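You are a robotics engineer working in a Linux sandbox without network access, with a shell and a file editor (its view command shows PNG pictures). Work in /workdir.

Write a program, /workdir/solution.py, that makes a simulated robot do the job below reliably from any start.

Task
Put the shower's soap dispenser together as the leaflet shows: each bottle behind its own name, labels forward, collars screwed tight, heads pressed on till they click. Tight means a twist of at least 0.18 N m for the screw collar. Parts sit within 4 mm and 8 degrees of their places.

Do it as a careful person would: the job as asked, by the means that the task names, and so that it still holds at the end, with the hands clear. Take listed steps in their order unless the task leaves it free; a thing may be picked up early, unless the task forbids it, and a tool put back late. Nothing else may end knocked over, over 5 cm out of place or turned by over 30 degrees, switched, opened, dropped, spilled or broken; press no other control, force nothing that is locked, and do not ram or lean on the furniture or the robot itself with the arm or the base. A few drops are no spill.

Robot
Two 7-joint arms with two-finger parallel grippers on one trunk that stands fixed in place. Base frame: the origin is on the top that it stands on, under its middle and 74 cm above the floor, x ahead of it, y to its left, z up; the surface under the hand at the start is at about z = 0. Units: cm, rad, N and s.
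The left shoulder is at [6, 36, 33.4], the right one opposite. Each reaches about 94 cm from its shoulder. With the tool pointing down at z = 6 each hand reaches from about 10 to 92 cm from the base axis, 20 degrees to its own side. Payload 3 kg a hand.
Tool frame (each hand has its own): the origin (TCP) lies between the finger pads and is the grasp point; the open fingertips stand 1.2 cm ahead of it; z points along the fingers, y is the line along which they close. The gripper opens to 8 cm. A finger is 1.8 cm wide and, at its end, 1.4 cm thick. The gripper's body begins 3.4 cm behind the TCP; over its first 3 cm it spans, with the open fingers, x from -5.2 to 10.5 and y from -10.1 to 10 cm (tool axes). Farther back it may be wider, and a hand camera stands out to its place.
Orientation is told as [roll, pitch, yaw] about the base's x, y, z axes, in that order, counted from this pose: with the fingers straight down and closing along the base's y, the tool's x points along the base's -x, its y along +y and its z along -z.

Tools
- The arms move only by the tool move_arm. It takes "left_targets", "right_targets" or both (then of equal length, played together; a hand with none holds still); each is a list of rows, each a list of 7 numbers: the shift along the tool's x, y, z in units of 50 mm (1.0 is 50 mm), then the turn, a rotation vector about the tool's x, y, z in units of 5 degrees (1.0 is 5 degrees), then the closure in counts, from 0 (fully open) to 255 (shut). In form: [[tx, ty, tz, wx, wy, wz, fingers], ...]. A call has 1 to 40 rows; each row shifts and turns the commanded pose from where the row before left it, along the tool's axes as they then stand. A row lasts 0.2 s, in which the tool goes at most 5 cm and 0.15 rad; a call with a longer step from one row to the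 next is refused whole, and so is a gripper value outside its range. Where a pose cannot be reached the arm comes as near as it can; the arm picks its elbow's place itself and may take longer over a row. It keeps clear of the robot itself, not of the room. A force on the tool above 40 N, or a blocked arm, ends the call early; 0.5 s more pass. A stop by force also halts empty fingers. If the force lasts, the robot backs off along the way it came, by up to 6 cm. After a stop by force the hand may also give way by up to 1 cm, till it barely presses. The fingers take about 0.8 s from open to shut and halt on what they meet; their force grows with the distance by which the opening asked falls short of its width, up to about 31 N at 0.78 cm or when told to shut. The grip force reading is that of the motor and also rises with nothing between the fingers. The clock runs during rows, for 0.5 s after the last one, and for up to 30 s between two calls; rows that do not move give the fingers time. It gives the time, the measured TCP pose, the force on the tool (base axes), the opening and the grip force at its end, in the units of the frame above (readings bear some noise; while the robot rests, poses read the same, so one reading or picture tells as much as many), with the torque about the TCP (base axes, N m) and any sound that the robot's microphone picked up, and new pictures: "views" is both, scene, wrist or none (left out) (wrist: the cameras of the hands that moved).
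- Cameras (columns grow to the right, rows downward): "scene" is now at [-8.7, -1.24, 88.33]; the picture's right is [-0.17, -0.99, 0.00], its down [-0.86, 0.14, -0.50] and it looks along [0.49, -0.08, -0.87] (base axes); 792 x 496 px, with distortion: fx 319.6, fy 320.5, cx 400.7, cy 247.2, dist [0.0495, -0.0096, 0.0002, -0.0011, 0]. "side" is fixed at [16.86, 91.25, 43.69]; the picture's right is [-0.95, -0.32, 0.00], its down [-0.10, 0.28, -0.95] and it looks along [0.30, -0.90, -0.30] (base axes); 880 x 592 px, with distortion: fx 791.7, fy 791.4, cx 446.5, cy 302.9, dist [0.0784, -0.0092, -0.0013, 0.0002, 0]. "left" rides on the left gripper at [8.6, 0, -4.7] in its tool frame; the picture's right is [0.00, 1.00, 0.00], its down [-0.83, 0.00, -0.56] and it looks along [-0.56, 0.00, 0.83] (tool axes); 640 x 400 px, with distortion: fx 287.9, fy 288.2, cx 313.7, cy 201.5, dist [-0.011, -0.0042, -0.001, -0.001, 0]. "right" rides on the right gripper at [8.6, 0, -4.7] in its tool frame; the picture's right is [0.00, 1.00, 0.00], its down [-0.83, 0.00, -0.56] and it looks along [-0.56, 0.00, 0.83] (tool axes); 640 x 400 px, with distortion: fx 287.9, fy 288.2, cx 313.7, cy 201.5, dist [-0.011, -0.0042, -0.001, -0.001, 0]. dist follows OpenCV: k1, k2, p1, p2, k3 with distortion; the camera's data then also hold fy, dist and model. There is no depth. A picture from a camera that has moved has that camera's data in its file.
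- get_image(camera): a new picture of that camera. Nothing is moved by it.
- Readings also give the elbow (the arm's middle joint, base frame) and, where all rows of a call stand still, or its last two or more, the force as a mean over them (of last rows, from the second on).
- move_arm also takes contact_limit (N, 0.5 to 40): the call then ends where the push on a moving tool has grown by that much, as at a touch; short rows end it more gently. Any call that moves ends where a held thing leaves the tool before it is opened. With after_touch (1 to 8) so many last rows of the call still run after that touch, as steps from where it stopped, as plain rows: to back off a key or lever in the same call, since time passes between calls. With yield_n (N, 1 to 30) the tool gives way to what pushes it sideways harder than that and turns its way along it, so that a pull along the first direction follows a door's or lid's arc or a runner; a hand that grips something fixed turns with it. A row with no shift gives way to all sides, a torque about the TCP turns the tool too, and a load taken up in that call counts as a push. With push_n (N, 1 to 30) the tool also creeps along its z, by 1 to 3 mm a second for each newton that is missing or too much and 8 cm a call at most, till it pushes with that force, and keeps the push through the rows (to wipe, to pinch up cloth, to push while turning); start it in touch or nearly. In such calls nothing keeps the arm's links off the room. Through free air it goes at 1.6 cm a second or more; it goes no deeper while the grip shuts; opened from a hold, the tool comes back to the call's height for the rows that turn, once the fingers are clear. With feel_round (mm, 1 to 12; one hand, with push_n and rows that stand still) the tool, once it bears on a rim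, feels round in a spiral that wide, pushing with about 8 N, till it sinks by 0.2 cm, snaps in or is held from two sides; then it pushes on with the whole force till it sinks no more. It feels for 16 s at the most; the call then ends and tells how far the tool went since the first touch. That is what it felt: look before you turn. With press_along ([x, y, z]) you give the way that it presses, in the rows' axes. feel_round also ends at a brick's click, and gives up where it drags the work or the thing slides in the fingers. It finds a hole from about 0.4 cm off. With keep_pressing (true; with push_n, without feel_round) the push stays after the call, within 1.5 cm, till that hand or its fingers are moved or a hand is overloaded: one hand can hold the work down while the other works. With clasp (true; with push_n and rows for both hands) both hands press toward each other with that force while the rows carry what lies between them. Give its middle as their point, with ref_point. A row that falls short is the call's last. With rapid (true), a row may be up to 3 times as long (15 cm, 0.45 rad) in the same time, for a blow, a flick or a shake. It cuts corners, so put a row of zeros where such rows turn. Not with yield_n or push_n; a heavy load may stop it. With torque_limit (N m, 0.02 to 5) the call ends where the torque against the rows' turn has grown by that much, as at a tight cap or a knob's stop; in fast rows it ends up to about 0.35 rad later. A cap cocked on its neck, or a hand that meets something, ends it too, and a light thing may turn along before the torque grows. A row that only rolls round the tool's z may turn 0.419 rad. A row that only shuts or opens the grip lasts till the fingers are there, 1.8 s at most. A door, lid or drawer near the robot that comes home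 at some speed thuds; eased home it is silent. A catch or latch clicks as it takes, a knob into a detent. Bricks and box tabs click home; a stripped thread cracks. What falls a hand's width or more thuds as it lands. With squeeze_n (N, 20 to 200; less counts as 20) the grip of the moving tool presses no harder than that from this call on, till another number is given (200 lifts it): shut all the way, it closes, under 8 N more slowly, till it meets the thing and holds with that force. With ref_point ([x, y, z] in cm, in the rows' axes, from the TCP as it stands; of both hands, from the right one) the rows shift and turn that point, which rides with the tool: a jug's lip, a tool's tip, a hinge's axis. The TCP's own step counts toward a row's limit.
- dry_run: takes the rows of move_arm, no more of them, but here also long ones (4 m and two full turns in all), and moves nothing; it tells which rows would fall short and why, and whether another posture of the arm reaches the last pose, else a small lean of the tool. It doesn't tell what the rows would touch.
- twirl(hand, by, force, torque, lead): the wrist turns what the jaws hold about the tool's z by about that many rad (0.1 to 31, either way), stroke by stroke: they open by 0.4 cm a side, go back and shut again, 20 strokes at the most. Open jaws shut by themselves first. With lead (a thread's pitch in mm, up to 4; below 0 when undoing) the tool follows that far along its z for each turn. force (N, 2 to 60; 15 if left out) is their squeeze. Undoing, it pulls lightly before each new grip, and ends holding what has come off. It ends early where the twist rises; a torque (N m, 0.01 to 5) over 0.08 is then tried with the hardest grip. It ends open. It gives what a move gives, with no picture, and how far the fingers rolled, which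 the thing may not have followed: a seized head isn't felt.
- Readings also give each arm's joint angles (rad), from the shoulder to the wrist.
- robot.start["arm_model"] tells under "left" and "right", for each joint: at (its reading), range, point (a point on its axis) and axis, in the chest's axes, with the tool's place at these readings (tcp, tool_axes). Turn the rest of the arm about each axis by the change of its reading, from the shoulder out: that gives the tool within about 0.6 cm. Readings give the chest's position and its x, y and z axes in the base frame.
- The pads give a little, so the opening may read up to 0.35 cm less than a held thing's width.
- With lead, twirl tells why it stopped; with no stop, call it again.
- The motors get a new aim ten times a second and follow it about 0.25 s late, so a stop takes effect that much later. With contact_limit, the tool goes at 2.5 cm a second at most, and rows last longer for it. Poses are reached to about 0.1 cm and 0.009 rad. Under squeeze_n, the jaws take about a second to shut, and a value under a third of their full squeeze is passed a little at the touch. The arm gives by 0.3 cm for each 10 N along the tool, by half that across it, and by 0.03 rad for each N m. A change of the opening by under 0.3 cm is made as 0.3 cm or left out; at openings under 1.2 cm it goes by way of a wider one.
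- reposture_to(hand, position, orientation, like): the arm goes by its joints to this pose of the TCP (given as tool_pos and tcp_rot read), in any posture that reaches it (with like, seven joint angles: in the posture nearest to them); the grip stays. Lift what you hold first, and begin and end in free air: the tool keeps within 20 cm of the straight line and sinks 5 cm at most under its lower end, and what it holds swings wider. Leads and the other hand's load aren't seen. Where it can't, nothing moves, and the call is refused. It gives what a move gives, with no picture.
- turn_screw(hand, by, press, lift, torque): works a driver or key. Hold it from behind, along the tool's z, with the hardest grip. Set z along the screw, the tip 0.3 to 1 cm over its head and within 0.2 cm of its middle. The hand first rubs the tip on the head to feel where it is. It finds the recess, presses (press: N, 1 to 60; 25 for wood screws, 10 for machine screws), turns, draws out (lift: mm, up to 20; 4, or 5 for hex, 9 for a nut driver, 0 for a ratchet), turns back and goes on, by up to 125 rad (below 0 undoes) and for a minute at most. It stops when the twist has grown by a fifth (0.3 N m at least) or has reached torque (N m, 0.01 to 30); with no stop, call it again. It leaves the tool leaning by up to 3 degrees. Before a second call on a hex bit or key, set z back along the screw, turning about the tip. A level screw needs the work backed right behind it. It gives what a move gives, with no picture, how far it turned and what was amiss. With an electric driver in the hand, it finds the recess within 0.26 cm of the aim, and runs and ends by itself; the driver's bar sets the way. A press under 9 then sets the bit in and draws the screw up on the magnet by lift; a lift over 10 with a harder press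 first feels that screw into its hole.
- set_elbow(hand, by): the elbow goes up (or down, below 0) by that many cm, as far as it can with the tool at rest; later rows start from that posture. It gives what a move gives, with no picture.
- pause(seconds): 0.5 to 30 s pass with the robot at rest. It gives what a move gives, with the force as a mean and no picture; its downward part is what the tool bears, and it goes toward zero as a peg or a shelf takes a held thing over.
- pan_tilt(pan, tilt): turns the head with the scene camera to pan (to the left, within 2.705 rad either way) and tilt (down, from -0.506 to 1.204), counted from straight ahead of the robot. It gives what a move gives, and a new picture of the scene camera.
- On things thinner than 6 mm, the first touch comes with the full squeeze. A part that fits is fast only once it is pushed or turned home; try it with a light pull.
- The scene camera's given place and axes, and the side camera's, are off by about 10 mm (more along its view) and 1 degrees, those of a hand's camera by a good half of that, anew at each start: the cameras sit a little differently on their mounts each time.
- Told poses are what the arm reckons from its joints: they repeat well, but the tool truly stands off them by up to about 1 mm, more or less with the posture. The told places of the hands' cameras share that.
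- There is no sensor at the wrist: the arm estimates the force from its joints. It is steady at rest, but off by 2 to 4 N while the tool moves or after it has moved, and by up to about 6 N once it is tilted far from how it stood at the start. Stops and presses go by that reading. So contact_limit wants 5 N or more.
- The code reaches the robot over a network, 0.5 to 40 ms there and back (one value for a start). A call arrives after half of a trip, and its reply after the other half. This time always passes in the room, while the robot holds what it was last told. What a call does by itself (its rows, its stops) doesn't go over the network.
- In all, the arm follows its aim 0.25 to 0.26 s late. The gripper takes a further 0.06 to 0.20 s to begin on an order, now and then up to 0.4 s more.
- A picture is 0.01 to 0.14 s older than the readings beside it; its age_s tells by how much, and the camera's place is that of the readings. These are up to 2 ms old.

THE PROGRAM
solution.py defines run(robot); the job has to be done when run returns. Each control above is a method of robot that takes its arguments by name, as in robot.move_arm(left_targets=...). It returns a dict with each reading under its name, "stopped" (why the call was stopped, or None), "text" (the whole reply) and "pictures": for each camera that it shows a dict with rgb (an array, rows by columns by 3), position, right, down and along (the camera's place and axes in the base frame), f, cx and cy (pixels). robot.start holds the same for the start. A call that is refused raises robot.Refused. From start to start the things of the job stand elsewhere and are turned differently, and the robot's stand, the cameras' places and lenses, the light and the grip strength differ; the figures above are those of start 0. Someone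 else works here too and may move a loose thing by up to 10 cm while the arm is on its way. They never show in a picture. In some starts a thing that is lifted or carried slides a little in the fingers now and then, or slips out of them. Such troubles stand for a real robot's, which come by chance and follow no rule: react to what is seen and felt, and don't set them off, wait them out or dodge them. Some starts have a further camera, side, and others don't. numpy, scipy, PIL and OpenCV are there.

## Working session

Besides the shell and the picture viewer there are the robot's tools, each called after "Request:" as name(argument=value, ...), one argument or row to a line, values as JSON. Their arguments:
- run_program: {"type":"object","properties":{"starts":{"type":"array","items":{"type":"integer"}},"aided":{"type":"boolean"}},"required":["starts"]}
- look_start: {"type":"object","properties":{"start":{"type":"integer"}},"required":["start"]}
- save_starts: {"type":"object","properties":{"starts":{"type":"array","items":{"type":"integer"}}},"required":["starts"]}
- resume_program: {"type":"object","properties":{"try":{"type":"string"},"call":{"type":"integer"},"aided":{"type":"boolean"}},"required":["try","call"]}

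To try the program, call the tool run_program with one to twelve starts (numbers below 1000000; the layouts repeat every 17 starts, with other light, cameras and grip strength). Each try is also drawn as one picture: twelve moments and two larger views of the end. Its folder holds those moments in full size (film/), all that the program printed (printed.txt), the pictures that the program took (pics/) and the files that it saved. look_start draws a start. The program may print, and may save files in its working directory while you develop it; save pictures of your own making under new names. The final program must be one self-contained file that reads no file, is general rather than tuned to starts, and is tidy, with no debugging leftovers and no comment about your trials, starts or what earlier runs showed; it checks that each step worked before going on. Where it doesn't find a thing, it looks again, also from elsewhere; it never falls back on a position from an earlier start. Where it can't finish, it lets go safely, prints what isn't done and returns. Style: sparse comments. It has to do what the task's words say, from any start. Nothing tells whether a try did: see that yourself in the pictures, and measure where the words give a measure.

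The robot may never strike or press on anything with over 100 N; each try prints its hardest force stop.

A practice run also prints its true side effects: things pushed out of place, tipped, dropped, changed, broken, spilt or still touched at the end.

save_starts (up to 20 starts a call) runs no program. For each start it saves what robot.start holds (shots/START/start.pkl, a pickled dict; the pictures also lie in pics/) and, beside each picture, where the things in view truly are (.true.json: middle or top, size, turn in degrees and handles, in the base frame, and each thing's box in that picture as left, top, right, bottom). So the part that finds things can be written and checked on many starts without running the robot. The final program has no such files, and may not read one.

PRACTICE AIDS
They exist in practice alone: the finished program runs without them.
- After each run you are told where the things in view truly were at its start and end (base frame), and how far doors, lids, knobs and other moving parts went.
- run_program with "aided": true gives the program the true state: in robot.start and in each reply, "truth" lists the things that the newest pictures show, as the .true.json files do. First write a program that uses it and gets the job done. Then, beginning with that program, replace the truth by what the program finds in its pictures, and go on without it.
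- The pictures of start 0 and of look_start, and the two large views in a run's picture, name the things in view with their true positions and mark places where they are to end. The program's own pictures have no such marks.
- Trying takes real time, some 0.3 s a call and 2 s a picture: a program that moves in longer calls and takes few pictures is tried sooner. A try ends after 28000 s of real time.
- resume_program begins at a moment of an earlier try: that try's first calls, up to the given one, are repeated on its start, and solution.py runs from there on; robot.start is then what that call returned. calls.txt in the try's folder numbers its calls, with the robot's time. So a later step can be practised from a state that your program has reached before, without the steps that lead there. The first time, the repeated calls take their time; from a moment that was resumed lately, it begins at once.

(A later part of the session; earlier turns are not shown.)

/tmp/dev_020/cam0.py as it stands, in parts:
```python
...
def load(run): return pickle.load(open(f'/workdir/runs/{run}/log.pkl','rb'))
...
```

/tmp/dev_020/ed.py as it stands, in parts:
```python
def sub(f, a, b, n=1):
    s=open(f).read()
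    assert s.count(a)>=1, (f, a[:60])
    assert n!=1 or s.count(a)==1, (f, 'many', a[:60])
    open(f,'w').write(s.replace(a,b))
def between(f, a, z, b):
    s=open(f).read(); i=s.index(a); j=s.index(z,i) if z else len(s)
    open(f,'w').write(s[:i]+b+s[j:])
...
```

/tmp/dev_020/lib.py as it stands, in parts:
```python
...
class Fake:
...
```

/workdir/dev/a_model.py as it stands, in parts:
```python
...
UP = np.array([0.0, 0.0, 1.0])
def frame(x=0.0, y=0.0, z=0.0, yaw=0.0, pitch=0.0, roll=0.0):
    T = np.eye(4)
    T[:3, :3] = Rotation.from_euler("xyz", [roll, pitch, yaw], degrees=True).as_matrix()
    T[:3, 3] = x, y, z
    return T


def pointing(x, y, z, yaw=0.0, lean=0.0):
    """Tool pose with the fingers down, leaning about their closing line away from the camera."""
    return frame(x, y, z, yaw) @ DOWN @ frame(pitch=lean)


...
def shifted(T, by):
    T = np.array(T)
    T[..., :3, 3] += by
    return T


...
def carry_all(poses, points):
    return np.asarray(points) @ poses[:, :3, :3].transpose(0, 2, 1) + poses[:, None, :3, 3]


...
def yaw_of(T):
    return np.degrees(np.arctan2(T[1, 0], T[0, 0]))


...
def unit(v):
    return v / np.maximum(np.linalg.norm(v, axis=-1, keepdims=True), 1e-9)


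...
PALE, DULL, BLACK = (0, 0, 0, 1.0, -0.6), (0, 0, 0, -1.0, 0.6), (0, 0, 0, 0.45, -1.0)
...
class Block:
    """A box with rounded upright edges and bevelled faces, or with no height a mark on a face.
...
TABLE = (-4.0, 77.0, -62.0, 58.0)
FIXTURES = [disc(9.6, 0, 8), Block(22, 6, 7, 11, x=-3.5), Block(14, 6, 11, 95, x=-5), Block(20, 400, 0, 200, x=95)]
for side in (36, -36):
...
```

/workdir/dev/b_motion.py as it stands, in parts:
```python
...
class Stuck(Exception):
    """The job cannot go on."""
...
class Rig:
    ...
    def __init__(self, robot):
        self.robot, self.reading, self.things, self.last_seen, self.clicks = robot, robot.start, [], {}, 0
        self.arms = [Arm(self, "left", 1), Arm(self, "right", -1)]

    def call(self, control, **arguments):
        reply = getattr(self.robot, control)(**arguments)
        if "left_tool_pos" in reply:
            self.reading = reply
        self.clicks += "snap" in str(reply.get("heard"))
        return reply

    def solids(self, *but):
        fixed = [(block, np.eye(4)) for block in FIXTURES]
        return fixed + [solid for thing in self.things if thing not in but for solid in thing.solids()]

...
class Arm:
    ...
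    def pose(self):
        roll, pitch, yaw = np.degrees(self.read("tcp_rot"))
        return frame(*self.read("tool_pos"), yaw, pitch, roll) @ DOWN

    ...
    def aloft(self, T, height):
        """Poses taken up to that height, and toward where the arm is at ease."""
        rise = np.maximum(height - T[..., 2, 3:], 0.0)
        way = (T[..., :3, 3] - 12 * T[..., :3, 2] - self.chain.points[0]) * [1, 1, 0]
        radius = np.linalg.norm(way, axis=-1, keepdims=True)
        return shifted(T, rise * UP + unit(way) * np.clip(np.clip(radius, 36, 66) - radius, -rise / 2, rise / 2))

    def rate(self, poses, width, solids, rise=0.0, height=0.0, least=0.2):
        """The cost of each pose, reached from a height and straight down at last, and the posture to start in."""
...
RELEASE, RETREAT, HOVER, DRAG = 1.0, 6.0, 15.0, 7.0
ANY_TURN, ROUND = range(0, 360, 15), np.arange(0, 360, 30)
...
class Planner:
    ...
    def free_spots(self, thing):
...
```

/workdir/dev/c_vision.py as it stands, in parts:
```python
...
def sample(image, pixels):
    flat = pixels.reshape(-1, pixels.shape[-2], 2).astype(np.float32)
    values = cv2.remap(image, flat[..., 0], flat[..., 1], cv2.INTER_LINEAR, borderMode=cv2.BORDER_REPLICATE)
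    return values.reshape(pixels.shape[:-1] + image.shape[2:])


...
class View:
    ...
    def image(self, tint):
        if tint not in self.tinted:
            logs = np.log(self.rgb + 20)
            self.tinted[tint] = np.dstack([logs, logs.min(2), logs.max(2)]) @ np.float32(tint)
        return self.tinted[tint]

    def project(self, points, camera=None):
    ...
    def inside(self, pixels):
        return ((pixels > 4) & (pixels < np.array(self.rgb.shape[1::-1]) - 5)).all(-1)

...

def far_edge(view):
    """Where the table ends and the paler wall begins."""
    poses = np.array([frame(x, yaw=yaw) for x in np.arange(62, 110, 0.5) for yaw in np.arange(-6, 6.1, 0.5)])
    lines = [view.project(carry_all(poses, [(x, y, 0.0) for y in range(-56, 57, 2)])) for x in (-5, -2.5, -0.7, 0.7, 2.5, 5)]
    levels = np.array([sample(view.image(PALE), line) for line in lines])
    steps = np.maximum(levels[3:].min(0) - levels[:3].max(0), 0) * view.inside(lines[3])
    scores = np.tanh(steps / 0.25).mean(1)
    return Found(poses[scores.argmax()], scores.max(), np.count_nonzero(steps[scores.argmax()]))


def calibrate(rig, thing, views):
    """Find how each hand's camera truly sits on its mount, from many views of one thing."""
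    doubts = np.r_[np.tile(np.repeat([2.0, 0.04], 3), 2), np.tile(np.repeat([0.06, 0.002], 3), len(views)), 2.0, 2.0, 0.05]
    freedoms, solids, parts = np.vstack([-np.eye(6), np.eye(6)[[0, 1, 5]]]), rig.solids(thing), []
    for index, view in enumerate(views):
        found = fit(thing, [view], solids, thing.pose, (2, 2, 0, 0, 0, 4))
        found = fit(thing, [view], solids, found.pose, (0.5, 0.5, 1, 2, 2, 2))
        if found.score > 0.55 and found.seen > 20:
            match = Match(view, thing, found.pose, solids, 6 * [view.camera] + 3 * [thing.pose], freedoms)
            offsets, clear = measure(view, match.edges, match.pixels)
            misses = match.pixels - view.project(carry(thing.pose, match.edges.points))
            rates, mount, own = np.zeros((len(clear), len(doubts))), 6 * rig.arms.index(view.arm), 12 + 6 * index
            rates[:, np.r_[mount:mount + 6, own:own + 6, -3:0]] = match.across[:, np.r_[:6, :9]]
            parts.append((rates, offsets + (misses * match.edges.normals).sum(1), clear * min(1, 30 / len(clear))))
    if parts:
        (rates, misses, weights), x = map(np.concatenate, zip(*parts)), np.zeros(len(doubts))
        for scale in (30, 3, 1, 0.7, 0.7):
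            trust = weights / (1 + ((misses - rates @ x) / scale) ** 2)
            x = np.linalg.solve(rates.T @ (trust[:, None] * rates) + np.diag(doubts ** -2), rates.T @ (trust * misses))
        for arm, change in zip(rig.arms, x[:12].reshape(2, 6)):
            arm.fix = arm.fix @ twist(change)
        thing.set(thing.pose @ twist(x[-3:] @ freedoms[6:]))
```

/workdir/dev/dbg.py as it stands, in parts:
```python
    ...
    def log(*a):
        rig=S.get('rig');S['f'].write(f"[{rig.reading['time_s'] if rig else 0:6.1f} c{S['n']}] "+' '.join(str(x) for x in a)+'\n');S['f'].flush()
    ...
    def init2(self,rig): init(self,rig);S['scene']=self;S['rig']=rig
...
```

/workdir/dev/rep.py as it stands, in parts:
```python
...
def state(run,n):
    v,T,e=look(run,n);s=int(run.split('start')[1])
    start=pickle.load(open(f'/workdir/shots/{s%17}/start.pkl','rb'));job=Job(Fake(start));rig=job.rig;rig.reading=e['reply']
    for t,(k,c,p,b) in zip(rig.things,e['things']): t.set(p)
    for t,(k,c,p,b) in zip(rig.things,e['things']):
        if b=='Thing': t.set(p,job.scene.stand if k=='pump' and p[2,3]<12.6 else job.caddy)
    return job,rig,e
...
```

```bash
cd /workdir && cat dev/t51.py; echo ------; cat dev/dbg.py; echo ------; cat dev/ed.py; ls shots | tr '\n' ' '; cat ev.sh sum.sh
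```

```text
from rep import *
import os
ims=[]
for s in sorted(map(int,os.listdir('/workdir/shots'))):
    st=pickle.load(open(f'/workdir/shots/{s}/start.pkl','rb'));p=st['pictures']['scene'];v=View(p);f=far_edge(v)
    print(s,s%17,f.pose[0,3],round(yaw_of(f.pose)),round(f.score,2),f.seen,end=' | ')
    xs,ys=np.arange(100,55,-.33),np.arange(75,-75,-.66);G=np.stack(np.meshgrid(xs,ys,0.,indexing='ij'),-1)[:,:,0]
    im=sample(p['rgb'],v.project(G))[...,::-1].copy()
    for x,y,_ in carry(f.pose,np.array([(0,y,0.) for y in range(-70,70,6)])): cv2.circle(im,(int((75-y)/.66),int((100-x)/.33)),1,(0,0,255),-1)
    cv2.putText(im,f"{s}",(3,14),0,.5,(0,120,0),2);ims.append(im)
sheet(ims,'/workdir/v/a.png',6)
------
"""Development wrapper: logs steps, views and (in aided runs) errors against the truth to log.txt / log.pkl."""
import pickle,time,traceback,numpy as np,lib,builtins,copy
def wrap(g,drops=(),column=False,seed=0,resume=None):
    inner=g['run'];out=[];looks=[];S={}
    def log(*a):
        rig=S.get('rig');S['f'].write(f"[{rig.reading['time_s'] if rig else 0:6.1f} c{S['n']}] "+' '.join(str(x) for x in a)+'\n');S['f'].flush()
    def truth_err(thing,pose):
        T=S['rig'].reading.get('truth') or S.get('truth')
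        if not T or pose is None: return ''
        c=[t for t in lib.true_things(g,T) if t.name==thing.name]
        if not c: return ''
        t=min(c,key=lambda t:np.linalg.norm((t.pose-pose)[:3,3]));tn=g['TURNS'].get(t.kind,360)
        if t.kind=='bottle' and thing in S['scene'].faced: tn=360
        d=(pose-t.pose)[:3,3];y=(g['yaw_of'](pose)-g['yaw_of'](t.pose)+tn/2)%tn-tn/2
        return f"err {d[0]:.2f} {d[1]:.2f} {d[2]:.2f} yaw {y:.1f} tilt {t.tilt}/{np.degrees(np.arccos(np.clip(pose[2,2],-1,1))):.1f}"
    def patch(cls,name,show=None):
        f=getattr(cls,name)
        def w(self,*a,**k):
            if show: log('>',name,show(self,*a,**k))
            return f(self,*a,**k)
        setattr(cls,name,w)
    Rig,Arm,Scene,Job=g['Rig'],g['Arm'],g['Scene'],g['Job']
    call=Rig.call
    def call2(self,control,**a):
        S['rig']=self;S['n']+=1
        try: r=call(self,control,**a)
        except Exception as e: log('REFUSED',control,str(e)[:200],{k:np.round(x,2).tolist() for k,x in a.items() if k in('position','orientation','like')},'from',self.reading.get(a.get('hand','')+'_joint angles'));raise
        if r.get('truth'): S['truth']=r['truth']
        if control=='twirl' or 'feel_round' in a or 'short' in r['text']:
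            log('  TEXT',control,' / '.join(l for l in r['text'].split('\n') if not l.startswith(('left_','right_','chest','head pan','time_s','truth')))[:520],[r.get(h+'_joint angles') for h in('left','right') if a.get('hand')==h or h+'_targets' in a])
        if r.get('stopped') or r.get('heard') or control=='twirl' or 'feel_round' in a:
            h=a.get('hand') or ('left' if 'left_targets' in a else 'right')
            log('  ',control,h,'stopped:',str(r.get('stopped')).replace('stopped in','').replace('the force on the tool changed by as much as was asked','TOUCH').split(';')[0][:90],'heard:',r.get('heard'),r.get(h+'_tool_pos'),r.get(h+'_contact_force'),r.get(h+'_width'))
        return r
    Rig.call=call2
    look=Arm.look
    def look2(self):
        v=look(self);v.n=len(looks);r=self.rig.reading
        looks.append(dict(hand=self.name,pic=v.lens,reply={k:x for k,x in r.items() if k not in('pictures','text')},fix=self.fix,call=S['n'],fits=[],
            things=[(t.kind,t.colour,t.pose,type(t.base).__name__) for t in self.rig.things]))
        return v
    Arm.look=look2
    fit=g['fit']
    def fit2(thing,views,solids,guess,doubt,pivot=None):
        r=fit(thing,views,solids,guess,doubt,pivot)
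        who=traceback.extract_stack(limit=5);who=[w.name for w in who]
        if thing.kind!='label' and len(views)==1 and 'candidates' not in who and 'calibrate' not in who:
            looks[views[0].n]['fits'].append((thing.kind,thing.colour,guess,doubt,pivot,r.pose,r.score))
            d=g['apart'](guess,r.pose)
            if thing.kind=='label': return r
            if 'turned' in who and doubt[4]==6 and r.score<.6: return r
            if 'review' not in who or r.score<.6: log(f"    v{views[0].n} {[w for w in who[:-1] if w not in('place','<listcomp>')][-1]} {thing.name} s{r.score:.2f} n{r.seen} moved {d[0]:.2f}/{d[1]:.1f}",truth_err(thing,r.pose))
        return r
    g['fit']=fit2
    init=Scene.__init__
    def init2(self,rig): init(self,rig);S['scene']=self;S['rig']=rig
    Scene.__init__=init2
    patch(Job,'take',lambda s,t,p:f"{t.name} {p.arm.name} cost {p.cost:.1f} at {t.pose[:3,3].round(1)} lean {np.degrees(np.arccos(min(1,-(t.pose@p.grasp)[2,2]))):.0f} tilt {g['tilt_of'](t.pose):.0f} rel {np.degrees(np.arctan2(p.grasp[2,0],-p.grasp[2,2])):.0f} w {p.width} direct {p.direct}")
    arrive=Arm.arrive
    def arrive2(self,goal,reply):
        ok=arrive(self,goal,reply)
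        if not ok and not reply['stopped']: log('  OFF',self.name,np.round(g['apart'](goal,self.pose),2),goal[:3,3].round(1),self.joints)
        return ok
    Arm.arrive=arrive2
    patch(Job,'put',lambda s,a,seats,*b:len(seats));patch(Scene,'examine',lambda s,t,p:f"{t.name} {p[:3,3].round(1)} tilt {g['tilt_of'](p):.0f}");patch(Job,'screw',lambda s,*a:'')
    patch(Job,'release',lambda s,a,goal,*b:f"tcp z {a.pose[2,3]:.2f} over seat {a.load.pose[2,3]-goal[2,3]:.2f} tilt {g['tilt_of'](goal):.0f} floor {a.load.floor(goal):.1f}")
    patch(Scene,'search',lambda s,v,t,*a,**k:f"{len(v)} views {[x.name for x in t]}"+(str([(u['name'],u['centre'],u['yaw'],u['tilt']) for u in S.get('truth',[]) if any(x.kind in u['name'] and (x.colour or '') in u['name'] for x in t)]) if len(t)<3 else ''))
    patch(Job,'drag',lambda s,t:f"{t.name} {t.pose[:3,3].round(1)}")
    patch(Rig,'lose',lambda s,t:f"{t.name} {t.pose[:3,3].round(1)}")
    lower=Arm.lower
    def lower2(self,depth,step=.5):
        z=self.pose[2,3];ok=lower(self,depth,step)
        if self.load and step<.3: log(f"  lowered {self.load.name} z {self.load.pose[2,3]:.2f} short {self.pose[2,3]-z+depth:.2f} F {self.read('contact_force')}")
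        return ok
    Arm.lower=lower2
    push=Arm.push
    def push2(self,d):
        r=push(self,d);log(f"  push z {self.load.pose[2,3]:.2f} F {self.read('contact_force')}");return r
    Arm.push=push2
    search=Scene.search
    def search2(self,v,t,*a,**k):
        if not t: return
        search(self,v,t,*a,**k)
        for x in t:
            if k.get('fallen') and x.pose is not None: log('  FOUND',x.name,'centre',x.pivot(x.pose)[:3,3].round(1),'tilt',round(g['tilt_of'](x.pose)))
    Scene.search=search2
    face=Scene.face
    def face2(self,b,*a):
        was=b in self.faced;n=len(looks);r=face(self,b,*a)
        if not was: log('  FACE',b.name,r,'looks',len(looks)-n,truth_err(b,b.pose))
        return r
    Scene.face=face2
    if drops:
        put=Job.put;done=set()
        def put2(self,arm,seats,base=None,under=None):
            t=arm.load
            if base is self.caddy and t.kind in drops and t.kind not in done:
                done.add(t.kind);rng=np.random.default_rng(int(1000*abs(self.rig.robot.start['left_tool_pos'][0]))+len(done)+seed);goal=base.pose@seats[0][0]
                f=rng.choice([0,0,0,0,rng.uniform(0,.5)]);T=arm.pose;h=max(0,(rng.uniform(4,15) if f==0 else 15 if t.kind in('bottle','tray') else 20)-t.floor(t.pose))
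                if t.kind=='pump' and f==0: f=rng.uniform(.05,.35)
                arm.line(arm.aloft(T,T[2,3]+h));arm.line(g['shifted'](arm.pose,f*(goal-t.pose)[:3,3]*[1,1,0])@g['frame'](pitch=rng.uniform(-1,1)*(12 if t.kind in('bottle','pump','tray') else 35)))
                log('DROP',t.name,t.pose[:3,3].round(1),'f',round(f,2))
                arm.send([[0]*6+[int(255*(1-(arm.load_width+.6)/8))]]);arm.send([[0]*6+[255]]);arm.check_load()
            return put(self,arm,seats,base,under)
        Job.put=put2
    if column:
        def one(self):
            sc=self.scene;views=sc.survey();k=int(abs(self.rig.robot.start['left_tool_pos'][1])*100+seed)%3;W=g['WELLS']
            self.persist(lambda:[sc.face(b,views) for b in sc.bottles.values()]);under=None
            self.fit_on([sc.tray],0.0,g['SLOT_Y'],g['TRAY_Z'])
            for kind,z in (('bottle','BOTTLE_Z'),('pump','PUMP_Z'),('collar','COLLAR_START'),('head','HEAD_END')):
                for j in range(3):
                    if kind=='bottle': k=(k+1)%3;t=sc.bottles[sc.order[k]]
                    else: t=getattr(sc,kind+'s')[(j+k)%3]
                    try:
                        t=self.fit_on([t],*W[k],g[z],pump if kind=='head' else under);log('STAGE DONE',kind,j);break
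                    except g['Stuck'] as e:
                        log('PRINT STAGE FAILED',kind,e)
                        if any(a.load for a in self.rig.arms): raise
                        for x in sc.lost(): self.rig.things.remove(x)
                if kind=='bottle': under=t
                if kind=='pump': pump=t
            log('COLUMN DONE')
        Job.run=one
    if resume:
        rn,n,code=resume;RL=pickle.load(open(f'/workdir/runs/{rn}/log.pkl','rb'));st=pickle.load(open(f'/workdir/shots/{int(rn.split("start")[1])%17}/start.pkl','rb'))
        def again(self):
            sc=self.scene;e=RL[n];rig=self.rig
            for a in rig.arms: a.fix=[x for x in RL[:n+1] if x['hand']==a.name][-1]['fix'];a.closure=int(255*(1-min(a.width,8)/8))
            if len(e['things'])<len(rig.things): rig.things.remove(sc.leaflet)
            for t,(k,c,p,b) in zip(rig.things,e['things']): t.set(p)
            for t,(k,c,p,b) in zip(rig.things,e['things']):
                if b=='Thing': t.set(p,sc.stand if k=='pump' and p[2,3]<12.6 else sc.caddy)
            sc.order=list(g['COLOURS']);sc.faced=set(b for b in sc.bottles.values() if b.pose is not None and not b.fallen)
            exec(code,dict(g,self=self,sc=sc,rig=rig,log=log));log('RESUME DONE')
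        Job.run=again
    def run(robot):
        if resume:
            for k in st: robot.start.setdefault(k,st[k])
        S['f']=open('log.txt','w');S['n']=0;t0=time.process_time()
        def pr(*a):
            log('PRINT',*a)
            if 'ot done' in str(a[0]): builtins.print(*a)
        g['print']=pr
        try: inner(robot)
        except Exception: log(traceback.format_exc());builtins.print(traceback.format_exc()[-900:])
        finally:
            log('cpu',round(time.process_time()-t0));pickle.dump(looks,open('log.pkl','wb'))
    return run
------
def sub(f, a, b, n=1):
    s=open(f).read()
    assert s.count(a)>=1, (f, a[:60])
    assert n!=1 or s.count(a)==1, (f, 'many', a[:60])
    open(f,'w').write(s.replace(a,b))
def between(f, a, z, b):
    s=open(f).read(); i=s.index(a); j=s.index(z,i) if z else len(s)
    open(f,'w').write(s[:i]+b+s[j:])
A,B,C,D,E=[f'/workdir/dev/{n}.py' for n in ('a_model','b_motion','c_vision','d_scene','e_job')]
G='/workdir/dev/dbg.py'
0 1 10 11 12 13 14 15 16 2 3 4 5 6 7 8 9 #!/bin/bash
# ev.sh run [width] [lines]: events
grep -E "PRINT|FOUND|DROP|> take|> drag|> release|OFF|REFUSED|passed its limit|DONE|Error" /workdir/runs/$1/log.txt | grep -v "put down, to be" | cut -c1-${2:-130} | head -${3:-60}
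#!/bin/bash
# sum.sh NNN : unusual lines of each log
for d in /workdir/runs/$1_*; do echo "== $(basename $d) $(tail -1 $d/log.txt) feel:$(grep -c 'first touch' $d/log.txt) released:$(grep -c '> release' $d/log.txt)"; grep -E "PRINT|REFUSED|OFF|> lose|Error|force on the tool (was|rose|exce)" $d/log.txt | cut -c1-${2:-150} | head -${3:-8}; done
```

```bash
cd /workdir/dev && cat rep.py | head -40; cat > t53.py <<'E'
from rep import *
import os
ims=[]
for s in sorted(map(int,os.listdir('/workdir/shots'))):
    st=pickle.load(open(f'/workdir/shots/{s}/start.pkl','rb'));o=[]
    for c in ('scene','left','right'):
        p=st['pictures'][c];v=View(p);f=far_edge(v);o.append(f"{f.pose[0,3]:5.1f} {yaw_of(f.pose):4.1f} s{f.score:.2f}")
    print(s,*o,st['left_tool_pos'],st['right_tool_pos'],sep=' | ')
E
python t53.py
```

```text
"""rebuild a Job at a logged look"""
from show import *
np.set_printoptions(precision=2,suppress=True,linewidth=170)
def state(run,n):
    v,T,e=look(run,n);s=int(run.split('start')[1])
    start=pickle.load(open(f'/workdir/shots/{s%17}/start.pkl','rb'));job=Job(Fake(start));rig=job.rig;rig.reading=e['reply']
    for t,(k,c,p,b) in zip(rig.things,e['things']): t.set(p)
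    for t,(k,c,p,b) in zip(rig.things,e['things']):
        if b=='Thing': t.set(p,job.scene.stand if k=='pump' and p[2,3]<12.6 else job.caddy)
    return job,rig,e
def topmap(rig,th,box=(20,65,-25,20),S=10,extra=()):
    im=np.full(((box[1]-box[0])*S,(box[3]-box[2])*S,3),255,np.uint8)
    for t,sol in [(t,t.solids()) for t in rig.things]+[(None,extra)]:
        for b,T in sol:
            p=carry(T,b.corners);h=cv2.convexHull(np.c_[(box[3]-p[:,1])*S,(box[1]-p[:,0])*S].astype(np.int32))
            cv2.polylines(im,[h],True,(0,0,255) if t is th else (0,160,0) if t is None else (255-int(p[:,2].max()*13).__and__(255),80,0),1)
    return im
0 |  83.0  2.0 s0.36 |  83.5 -0.5 s0.35 |  82.5  1.0 s0.41 | [56.8, 5.75, 33.59] | [43.56, -35.18, 32.69]
1 |  81.5  0.5 s0.60 |  84.0  0.0 s0.29 |  82.5  0.0 s0.64 | [64.15, 20.38, 31.19] | [52.65, -28.56, 37.45]
2 |  79.5 -1.0 s0.38 |  82.0 -1.5 s0.41 |  82.0 -0.5 s0.42 | [48.25, -4.59, 36.25] | [36.97, -49.44, 33.58]
3 |  76.5  0.0 s0.52 |  79.5  1.0 s0.48 |  77.5  0.5 s0.50 | [50.65, 16.96, 37.35] | [52.61, -34.9, 37.15]
4 |  80.5  0.5 s0.42 |  83.0  0.0 s0.27 |  82.0  0.5 s0.37 | [55.73, -5.57, 35.54] | [43.65, -47.11, 32.73]
5 |  83.0 -1.0 s0.40 |  85.0 -2.5 s0.34 |  81.0  0.5 s0.37 | [65.6, -2.63, 27.23] | [41.0, -53.37, 36.63]
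6 |  82.5  2.0 s0.33 |  83.5  0.0 s0.36 |  82.0  1.0 s0.33 | [61.45, -10.7, 27.84] | [30.08, -43.59, 34.03]
7 |  84.0 -0.5 s0.52 |  83.5  0.0 s0.32 |  82.0  0.0 s0.56 | [56.83, 28.64, 37.78] | [50.95, -19.35, 38.0]
8 |  79.5  0.5 s0.47 |  81.5  1.0 s0.33 |  81.5  0.5 s0.59 | [62.55, 17.58, 33.48] | [49.45, -35.2, 30.27]
9 |  78.5 -0.5 s0.56 |  81.5  0.0 s0.33 |  82.5  0.0 s0.57 | [52.12, 23.46, 28.84] | [62.62, -25.02, 31.34]
10 |  79.5  0.5 s0.48 |  83.5 -3.5 s0.31 |  83.5 -0.5 s0.46 | [55.56, 7.26, 33.21] | [50.0, -41.7, 36.93]
11 |  85.0  0.5 s0.47 |  82.5 -0.5 s0.55 |  82.5  0.0 s0.53 | [55.78, -4.78, 29.18] | [47.87, -43.75, 30.72]
12 |  78.5 -1.0 s0.45 |  82.5 -0.5 s0.23 |  83.5 -1.0 s0.45 | [50.98, 20.43, 30.82] | [55.98, -13.86, 38.17]
13 |  86.0 -0.5 s0.42 |  83.0  0.0 s0.31 |  82.5 -0.5 s0.48 | [55.66, 7.19, 29.96] | [52.97, -39.82, 32.21]
14 |  83.0 -1.0 s0.43 |  83.0 -0.5 s0.40 |  82.5 -1.0 s0.39 | [47.88, 8.1, 35.43] | [55.37, -34.47, 35.28]
15 |  72.5  0.0 s0.46 |  72.0 -1.0 s0.10 |  72.0 -1.0 s0.49 | [56.47, 26.47, 31.43] | [50.11, -19.45, 33.62]
16 |  82.0  0.0 s0.49 |  84.0 -0.5 s0.37 |  84.5 -0.5 s0.55 | [61.18, 9.55, 34.14] | [53.28, -39.05, 36.62]
```

```bash
cd /workdir/dev && grep -h "passed its limit" ../runs/024_start1[56]/log.txt | cut -c1-200 | sed -n '1p;$p'; cat > e1.py <<'E'
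from ed import *
sub(A,"Block(14, 6, 11, 95, x=-5), Block(20, 400, 0, 200, x=95)]","Block(14, 6, 11, 95, x=-5)]\nWALL = Block(20, 400, 0, 200, x=10)")
sub(B,"""        self.robot, self.reading, self.things, self.last_seen, self.clicks = robot, robot.start, [], {}, 0
""","""        self.robot, self.reading, self.things, self.last_seen = robot, robot.start, [], {}
        self.clicks, self.knocks = 0, 0
        self.wall = find_wall([View(picture) for camera, picture in robot.start["pictures"].items() if camera != "side"])
""")
sub(B,"""        self.clicks += "snap" in str(reply.get("heard"))
""","""        self.clicks += "snap" in str(reply.get("heard"))
        if "passed its limit" in str(reply.get("stopped")):
            self.knocks += 1
            if self.knocks > 2:
                raise Stuck("the arm keeps meeting something that has not been seen")
""")
sub(B,"fixed = [(block, np.eye(4)) for block in FIXTURES]","fixed = [(block, np.eye(4)) for block in FIXTURES] + [(WALL, frame(self.wall))]")
sub(B,"""        return shifted(T, rise * UP + unit(way) * np.clip(np.clip(radius, 36, 66) - radius, -rise / 2, rise / 2))""",
"""        spare = np.clip(radius, 36, min(self.rig.wall - 18, 66)) - radius
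        return shifted(T, rise * UP + unit(way) * np.clip(spare, -rise / 2, rise / 2))""")
between(C,"def far_edge(view):","def calibrate",'''def find_wall(views):
    """How far ahead the pale wall stands, at the least: just behind the table's far edge."""
    poses, found = np.array([frame(x, yaw=yaw) for x in np.arange(62, 110, 0.5) for yaw in range(-3, 4)]), []
    for view in views:
        lines = [view.project(carry_all(poses, [(x, y, 0.0) for y in range(-56, 57, 2)])) for x in (-5, -2.5, -0.7, 0.7, 2.5, 5)]
        levels = np.array([sample(view.image(PALE), line) for line in lines])
        steps = np.maximum(levels[3:].min(0) - levels[:3].max(0), 0) * view.inside(lines[3])
        scores = np.tanh(steps / 0.25).mean(1)
        found.append((scores.max(), poses[scores.argmax(), 0, 3]))
    return np.median([x for score, x in found if score > 0.5 * max(found)[0]]) + 1.0


''')
sub(G,"for k in st: robot.start.setdefault(k,st[k])","for k in st: robot.start.setdefault(k,st[k])\n            robot.start['pictures']=st['pictures']")
sub(G,"def init2(self,rig): init(self,rig);S['scene']=self;S['rig']=rig","def init2(self,rig): init(self,rig);S['scene']=self;S['rig']=rig;log('WALL',rig.wall)")
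E
python e1.py; cat > t53.py <<'E'
from rep import *
import os
for s in sorted(map(int,os.listdir('/workdir/shots'))):
    st=pickle.load(open(f'/workdir/shots/{s}/start.pkl','rb'))
    print(s,Job(Fake(st)).rig.wall,end=' | ')
E
python t53.py; cat show.py | head -30
```

```text
[ 216.4 c107]    reposture_to left stopped: stopped (left hand): the force on the tool passed its limit at 115 N (the readings are fro heard: None [63.97, 0.9, 32.16] [-0.8, 0.4, -0.2] 5.99
[1302.8 c667]    move_arm right stopped:  row 8 (right hand): the force on the tool passed its limit at 57 N (the readings are from heard: None [61.02, -0.49, 3.38] [-0.5, -0.6, 1.2] 0.0
0 84.0 | 1 83.0 | 2 83.0 | 3 78.5 | 4 83.0 | 5 84.0 | 6 83.5 | 7 84.5 | 8 82.5 | 9 82.5 | 10 84.5 | 11 83.5 | 12 83.5 | 13 84.0 | 14 84.0 | 15 73.25 | 16 85.0 | """show.py run:view[:x,y,w,h] ... -> v/a.png with the fits of that look"""
from lib import *
load_parts(globals(),'a_model','b_motion','c_vision','d_scene','e_job')
LOGS={}
def look(run,n):
    if run not in LOGS: LOGS[run]=pickle.load(open(glob.glob(f'/workdir/runs/{run}/log.pkl')[0],'rb'))
    e=LOGS[run][n];a=FakeArm(e['hand']);a.fix=e['fix'];a.width=e['reply'][e['hand']+'_width'];v=View(e['pic'],a);T=[]
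    for k,c,p,b in e['things']:
        t=Thing(k,c);t.set(p);t.b=b;T.append(t)
    return v,T,e
def mine(T,kind,colour,pose):
    return min((t for t in T if t.kind==kind and t.colour==colour and t.pose is not None),key=lambda t:np.linalg.norm((t.pose-pose)[:3,3]))
if __name__=='__main__':
    ims=[]
    for a in sys.argv[1:]:
        run,n,*box=a.split(':');v,T,e=look(run,int(n));items=[]
        for k,c,guess,doubt,pivot,pose,score in e['fits']:
            t=mine(T,k,c,guess);items.append((t,pose,[s for u in T if u is not t for s in u.solids()]))
        x,y,w=map(int,box[0].split(',')) if box else (0,0,640);sc=max(1,round(640/w))
        im=draw(globals(),v,items,sc)[y*sc:(y+w*5//8)*sc,x*sc:(x+w)*sc];ims.append(cv2.resize(im,(640,400)))
    sheet(ims,'/workdir/v/a.png',2 if len(ims)<5 else 3)
```

```bash
cd /workdir; for s in 6 16 17; do echo == $s; ./ev.sh 024_start$s 150 45; done
```

```text
== 6
[ 139.4 c55] > take tray left cost 3.6 at [ 27.8 -12.7   0. ] lean 0 tilt 0 rel 0 w 3.8 direct True
[ 179.4 c81] > release tcp z 5.09 over seat -0.11 tilt 0 floor 2.8
[ 182.5 c84] > take orange bottle right cost 2.4 at [27.2 12.5  0. ] lean 0 tilt 0 rel 0 w 5.0 direct True
[ 210.5 c101] DROP orange bottle [27.  12.8 11.2] f 0.0
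[ 214.3 c104] PRINT the orange bottle has slipped out of the right hand
[ 217.9 c107]   FOUND orange bottle centre [37.7 18.7  2.5] tilt 90
[ 230.2 c113]   FOUND orange bottle centre [37.6 18.6  2.5] tilt 90
[ 230.2 c113] > take orange bottle right cost 24.0 at [34.5 14.4  2.5] lean 0 tilt 90 rel 90 w 5.0 direct False
[ 271.4 c136] > release tcp z 2.55 over seat -0.07 tilt 90 floor 0.0
[ 288.3 c148]   FOUND orange bottle centre [31.9 21.   2.5] tilt 90
[ 288.3 c148] > take orange bottle right cost 15.4 at [37.1 21.   2.5] lean 9 tilt 90 rel 81 w 5.0 direct False
[ 331.3 c172] > release tcp z 2.49 over seat 0.07 tilt 90 floor 0.0
[ 348.1 c183]   FOUND orange bottle centre [34.8 20.9  2.5] tilt 90
[ 348.1 c183] > take orange bottle right cost 13.7 at [40.  20.9  2.5] lean 18 tilt 90 rel 72 w 5.0 direct False
[ 386.9 c205] > release tcp z 2.49 over seat 0.13 tilt 90 floor 0.0
[ 403.9 c216]   FOUND orange bottle centre [34.7 21.   2.5] tilt 90
[ 403.9 c216] > take orange bottle right cost 13.7 at [39.9 20.9  2.5] lean 18 tilt 90 rel 72 w 5.0 direct False
[ 443.3 c238] > release tcp z 2.51 over seat 0.12 tilt 90 floor 0.0
[ 460.0 c249]   FOUND orange bottle centre [34.8 21.   2.5] tilt 90
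[ 460.0 c249] > take orange bottle right cost 13.7 at [40.  21.   2.5] lean 18 tilt 90 rel 72 w 5.0 direct False
[ 497.4 c271] > release tcp z 2.46 over seat 0.15 tilt 90 floor 0.0
[ 514.4 c282]   FOUND orange bottle centre [34.7 21.   2.5] tilt 90
[ 514.4 c282] > take orange bottle right cost 13.7 at [39.9 21.   2.5] lean 18 tilt 90 rel 72 w 5.0 direct False
[ 553.1 c304] > release tcp z 2.44 over seat 0.14 tilt 90 floor 0.0
[ 569.8 c315]   FOUND orange bottle centre [34.7 21.1  2.5] tilt 90
[ 569.8 c315] > take orange bottle right cost 13.7 at [39.9 21.1  2.5] lean 18 tilt 90 rel 72 w 5.0 direct False
[ 607.4 c337] > release tcp z 2.49 over seat 0.16 tilt 90 floor 0.0
[ 624.4 c348]   FOUND orange bottle centre [34.8 21.   2.5] tilt 90
[ 624.4 c348] > take orange bottle right cost 13.7 at [40.  21.1  2.5] lean 18 tilt 90 rel 72 w 5.0 direct False
[ 662.6 c370] > release tcp z 2.47 over seat 0.05 tilt 90 floor 0.0
[ 679.3 c381]   FOUND orange bottle centre [34.8 21.   2.5] tilt 90
[ 679.3 c381] > take orange bottle right cost 13.7 at [40.  21.1  2.5] lean 18 tilt 90 rel 72 w 5.0 direct False
[ 718.0 c403] > release tcp z 2.48 over seat 0.06 tilt 90 floor 0.0
[ 734.9 c414]   FOUND orange bottle centre [34.8 21.   2.5] tilt 90
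[ 734.9 c414] > take orange bottle right cost 13.7 at [40.  21.   2.5] lean 18 tilt 90 rel 72 w 5.0 direct False
[ 773.3 c436] > release tcp z 2.50 over seat 0.15 tilt 90 floor 0.0
[ 790.1 c447]   FOUND orange bottle centre [34.7 21.   2.5] tilt 90
[ 790.1 c447] > take orange bottle right cost 13.7 at [39.9 20.9  2.5] lean 18 tilt 90 rel 72 w 5.0 direct False
[ 828.1 c469] > release tcp z 2.51 over seat 0.21 tilt 90 floor 0.0
[ 830.5 c471] PRINT STAGE FAILED bottle it fails again and again
[ 830.5 c471] > take blue bottle right cost 2.6 at [33.5  4.6  0. ] lean 0 tilt 0 rel 0 w 5.0 direct True
[ 870.7 c504] > release tcp z 10.66 over seat 0.02 tilt 0 floor 1.0
[ 873.6 c507] STAGE DONE bottle 1
[ 873.6 c507] > take pump right cost 2.9 at [ 45.4 -33.4  12.2] lean 0 tilt 0 rel 0 w 1.12 direct True
[ 892.5 c521] DROP pump [ 45.7 -31.3  25.1] f 0.13
== 16
[ 150.6 c57] > take tray left cost 5.6 at [24.5 -3.9  0. ] lean 0 tilt 0 rel 0 w 3.8 direct True
[ 184.1 c80] > release tcp z 5.15 over seat 0.05 tilt 0 floor 2.8
[ 187.5 c83] > take green bottle right cost 3.0 at [41.8 31.8  0. ] lean 0 tilt 0 rel 0 w 5.0 direct True
[ 216.7 c101] DROP green bottle [40.9 28.1 14.7] f 0.0
[ 220.4 c104] PRINT the green bottle has slipped out of the right hand
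[ 223.5 c108]   FOUND green bottle centre [49.9 23.7  2.5] tilt 90
[ 237.0 c114]   FOUND green bottle centre [49.9 23.7  2.5] tilt 90
[ 237.0 c114] > take green bottle right cost 19.1 at [45.3 26.2  2.5] lean 0 tilt 90 rel -90 w 5.0 direct False
[ 277.1 c138] > release tcp z 2.53 over seat 0.02 tilt 90 floor 0.0
[ 294.8 c150]   FOUND green bottle centre [58.9 -3.   2.5] tilt 90
[ 294.8 c150] > take green bottle left cost 10.8 at [64.1 -3.   2.5] lean 45 tilt 90 rel -45 w 5.0 direct False
[ 322.7 c161] PRINT the green bottle is not where it was
[ 338.7 c171]   FOUND green bottle centre [67.8 -0.1  2.5] tilt 90
[ 338.7 c171] > drag green bottle [73.  -0.1  2.5]
[ 373.2 c182] PRINT no hand could take the green bottle from where it was
[ 387.4 c193]   FOUND green bottle centre [67.9 -7.   2.5] tilt 90
[ 387.4 c193] > take green bottle left cost 10.8 at [73.1 -6.9  2.5] lean 27 tilt 90 rel 63 w 5.0 direct False
[ 439.8 c222] > release tcp z 9.39 over seat -0.20 tilt 0 floor 0.0
[ 453.3 c231] > take green bottle left cost 3.8 at [36.9 39.   0. ] lean 15 tilt 0 rel 15 w 5.0 direct True
[ 485.3 c254] > release tcp z 10.56 over seat 0.01 tilt 0 floor 1.0
[ 488.1 c257] STAGE DONE bottle 0
[ 488.1 c257] > take pump right cost 2.9 at [ 53.9 -33.   12.2] lean 0 tilt 0 rel 0 w 1.12 direct True
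[ 517.2 c273] DROP pump [ 49.1 -26.6  30.9] f 0.23
[ 520.1 c276] PRINT the pump has slipped out of the right hand
[ 524.1 c279]   FOUND pump centre [ 52.4 -22.1   3.2] tilt 105
[ 558.7 c291]   FOUND pump centre [ 52.2 -21.8   1.9] tilt 65
[ 581.9 c300]   FOUND pump centre [31.  -4.3  3.2] tilt 40
[ 602.9 c308]   FOUND pump centre [ 50.8 -22.    1.9] tilt 65
[ 625.4 c316]   FOUND pump centre [65.6 13.   0.6] tilt 85
[ 654.6 c330]   FOUND pump centre [59.2 10.4  3.2] tilt 105
[ 681.3 c338]   FOUND pump centre [38.4  0.9  4.2] tilt 85
[ 701.5 c346]   FOUND pump centre [57.6 34.6  3.2] tilt 40
[ 725.9 c355]   FOUND pump centre [ 54.1 -21.2   1.9] tilt 65
[ 748.4 c363]   FOUND pump centre [ 33.2 -19.1   3.3] tilt 41
[ 780.5 c374]   FOUND pump centre [ 3.4 44.4  3.2] tilt 40
[ 813.7 c387]   FOUND pump centre [68.6  5.   0.6] tilt 85
[ 835.4 c397]   FOUND pump centre [43.2 -7.7  4.2] tilt 85
[ 858.0 c405] PRINT STAGE FAILED pump the pump is nowhere to be seen
[ 858.0 c405] > take pump right cost 2.9 at [ 53.6 -26.9  12.2] lean 0 tilt 0 rel 0 w 1.12 direct True
[ 906.4 c431] > release tcp z 15.60 over seat -0.02 tilt 0 floor 2.4
[ 909.2 c434] STAGE DONE pump 1
[ 909.2 c434] > take collar left cost 2.8 at [ 40.5 -17.5   0. ] lean 0 tilt 0 rel 0 w 3.35 direct True
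[ 939.1 c452] DROP collar [ 39.9 -17.    8.4] f 0.0
[ 942.5 c455] PRINT the collar has slipped out of the left hand
[ 948.0 c460]   FOUND collar centre [ 35.  -13.1   1. ] tilt 180
== 17
[ 114.9 c42] > take tray left cost 3.9 at [23.3 -9.   0. ] lean 0 tilt 0 rel 0 w 3.8 direct True
[ 148.6 c60] PRINT the tray has tilted in the fingers
[ 165.1 c70] > release tcp z 5.38 over seat -0.01 tilt 0 floor 2.8
[ 168.1 c73] > take blue bottle left cost 2.5 at [46.9 15.7  0. ] lean 0 tilt 0 rel 0 w 5.0 direct True
[ 189.5 c88] DROP blue bottle [45.4 16.  14.6] f 0.0
[ 193.2 c91] PRINT the blue bottle has slipped out of the left hand
[ 196.6 c94]   FOUND blue bottle centre [38.2 20.2  2.5] tilt 90
[ 209.7 c100]   FOUND blue bottle centre [38.3 20.2  2.5] tilt 90
[ 209.7 c100] > drag blue bottle [43.5 20.6  2.5]
[ 240.3 c109] PRINT no hand could take the blue bottle from where it was
[ 254.2 c119]   FOUND blue bottle centre [44.2 16.7  2.5] tilt 90
[ 254.2 c119] > take blue bottle right cost 25.7 at [49.4 17.1  2.5] lean 0 tilt 90 rel 90 w 5.0 direct False
[ 292.8 c140] > release tcp z 2.51 over seat 0.02 tilt 90 floor 0.0
[ 308.6 c151]   FOUND blue bottle centre [22.8 12.4  2.5] tilt 90
[ 308.6 c151] > take blue bottle left cost 12.1 at [27.3 15.   2.5] lean 27 tilt 90 rel -63 w 5.0 direct False
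[ 359.1 c177] > release tcp z 9.58 over seat 0.02 tilt 0 floor 0.0
[ 396.4 c198] > take blue bottle left cost 2.5 at [22.  -6.2  0. ] lean 0 tilt 0 rel 0 w 5.0 direct True
[ 427.4 c221] > release tcp z 10.61 over seat 0.02 tilt 0 floor 1.0
[ 430.3 c224] STAGE DONE bottle 0
[ 430.3 c224] > take pump right cost 2.8 at [ 54.7 -25.6  12.2] lean 0 tilt 0 rel 0 w 1.12 direct True
[ 458.9 c241] DROP pump [ 53.8 -24.2  25.2] f 0.09
[ 462.4 c244] PRINT the pump has slipped out of the right hand
[ 465.9 c247]   FOUND pump centre [ 75.3 -33.8   0.6] tilt 85
[ 480.7 c253]   FOUND pump centre [ 75.4 -33.8   0.6] tilt 85
[ 480.7 c253] > take pump right cost 17.4 at [ 69.1 -31.1   1.2] lean 5 tilt 85 rel 90 w 1.12 direct False
[ 530.7 c280] > release tcp z 14.47 over seat -0.09 tilt 0 floor 1.4
[ 532.6 c282] > take pump right cost 2.8 at [ 54.6 -25.5  12.2] lean 0 tilt 0 rel 0 w 1.12 direct True
[ 573.5 c308] > release tcp z 15.67 over seat 0.03 tilt 0 floor 2.4
[ 576.6 c311] STAGE DONE pump 0
[ 576.6 c311] > take collar left cost 6.1 at [ 41.4 -40.4   0. ] lean 30 tilt 0 rel 30 w 3.35 direct True
[ 600.2 c323] PRINT the collar is not where it was
[ 600.2 c323] > take collar right cost 3.1 at [ 37.4 -46.2   0. ] lean 15 tilt 0 rel 15 w 3.35 direct True
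[ 628.9 c339] DROP collar [ 40.4 -33.9  20.1] f 0.34
[ 632.1 c342] PRINT the collar has slipped out of the right hand
[ 635.6 c345]   FOUND collar centre [ 53.6 -55.5   1. ] tilt 180
[ 650.6 c351]   FOUND collar centre [ 53.7 -55.4   1. ] tilt 180
[ 650.6 c351] > take collar right cost 35.4 at [ 53.7 -55.4   1.9] lean 18 tilt 180 rel 162 w 3.35 direct False
[ 691.5 c374] > release tcp z 2.09 over seat -0.11 tilt 110 floor 0.0
[ 707.1 c386]   FOUND collar centre [22.7  0.6  1.8] tilt 90
[ 707.1 c386] > take collar left cost 13.6 at [22.9  1.5  1.8] lean 45 tilt 90 rel -45 w 3.35 direct False
[ 751.9 c411] > release tcp z 1.67 over seat -0.12 tilt 30 floor 0.0
[ 771.4 c422]   FOUND collar centre [23.1 -0.6  0. ] tilt 0
[ 771.4 c422] > take collar right cost 2.7 at [23.1 -0.6  0. ] lean 15 tilt 0 rel 15 w 3.35 direct True
[ 819.2 c449] > release tcp z 14.44 over seat -0.01 tilt 0 floor 12.7
[ 822.1 c452] STAGE DONE collar 0
```

```bash
cd /workdir/dev && grep -n "v[0-9]* " ../runs/024_start6/log.txt | sed -n '14,22p' | cut -c1-120; cat > t54.py <<'E'
from rep import *
job,rig,e=state('024_start6',38)
b=job.scene.bottles['orange'];print(b.pose)
spots=job.planner.free_spots(b);print(spots)
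for rel in (54,63,72,81,90):
  for arm in rig.arms:
    out=[]
    for sp in spots:
        tools=np.array([pointing(*sp,9.6,yaw,rel) for yaw in ANY_TURN])
        c,q=arm.rate(tools,6.0,rig.solids(b),RETREAT,HOVER,least=.1)
        out.append(f"{c.min():.1f}@{ANY_TURN[c.argmin()]}")
    print(rel,arm.name,out)
print(rig.arms[0].chain.low,rig.arms[0].chain.high)
E
python t54.py
```

```text
23:[ 174.4 c77]     v25 follow caddy s0.98 n564 moved 0.01/0.0 err 0.01 0.05 0.00 yaw -0.5 tilt 0/0.0
25:[ 179.4 c81]     v26 turned tray s0.80 n378 moved 0.12/0.3 err 0.14 -0.11 -0.11 yaw 0.5 tilt 0/0.3
27:[ 182.5 c84]     v27 inspect tray s0.76 n426 moved 0.05/0.0 err 0.04 -0.05 0.00 yaw 0.5 tilt 0/0.0
28:[ 182.5 c84]     v27 inspect tray s0.87 n427 moved 0.12/0.5 err 0.03 -0.01 0.09 yaw 0.5 tilt 0/0.5
30:[ 198.7 c91]     v28 follow orange bottle s0.97 n192 moved 0.07/0.1 err 0.00 0.09 0.00 yaw 0.1 tilt 0/0.0
31:[ 203.1 c95]     v29 follow orange bottle s0.83 n273 moved 0.05/0.1 err -0.00 0.14 0.00 yaw 0.0 tilt 0/0.0
43:[ 239.4 c116]     v34 follow orange bottle s0.84 n177 moved 0.05/0.1 err -3.61 -4.92 2.50 yaw 0.3 tilt 90/90.0
44:[ 244.9 c120]     v35 follow orange bottle s0.75 n359 moved 0.04/0.0 err -3.57 -4.94 2.50 yaw 0.3 tilt 90/90.0
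45:[ 253.1 c126]     v36 turned orange bottle s0.91 n281 moved 0.10/0.2 err -3.64 -4.95 2.40 yaw 0.4 tilt 90/89.9
[[-0.01 -0.   -1.   37.11]
 [-1.    0.01  0.01 20.94]
 [ 0.01  1.   -0.    8.48]
 [ 0.    0.    0.    1.  ]]
[array([ 28., -12.]), array([31., 21.]), array([37., 30.]), array([22., 18.]), array([46., 33.]), array([25., 30.])]
54 left ['0.0@300', '0.3@30', '0.1@30', '0.2@270', '0.0@15', '0.0@345']
54 right ['0.1@15', '0.7@30', '0.9@315', '0.1@30', '1.6@315', '0.4@0']
63 left ['0.0@300', '0.6@30', '0.1@30', '0.3@15', '0.1@30', '0.0@345']
63 right ['0.2@0', '2.5@195', '4.2@270', '0.2@30', '6.4@225', '0.4@0']
72 left ['0.4@330', '0.7@60', '0.1@30', '0.3@15', '0.2@30', '0.0@0']
72 right ['0.4@0', '3.8@210', '4.9@225', '0.2@30', 'inf@0', '0.7@345']
81 left ['inf@0', '0.7@60', '0.1@30', '0.4@30', '0.2@45', '0.0@0']
81 right ['2.4@285', 'inf@0', 'inf@0', '1.1@15', 'inf@0', '4.3@315']
90 left ['inf@0', '0.8@60', '0.3@30', '0.5@30', '0.4@45', '0.1@0']
90 right ['2.4@285', 'inf@0', 'inf@0', '6.6@255', 'inf@0', '5.9@270']
[-2.86 -1.73 -2.86  0.1  -2.86 -0.58 -3.65] [2.86 1.73 2.86 3.04 2.86 3.12 2.08]
```

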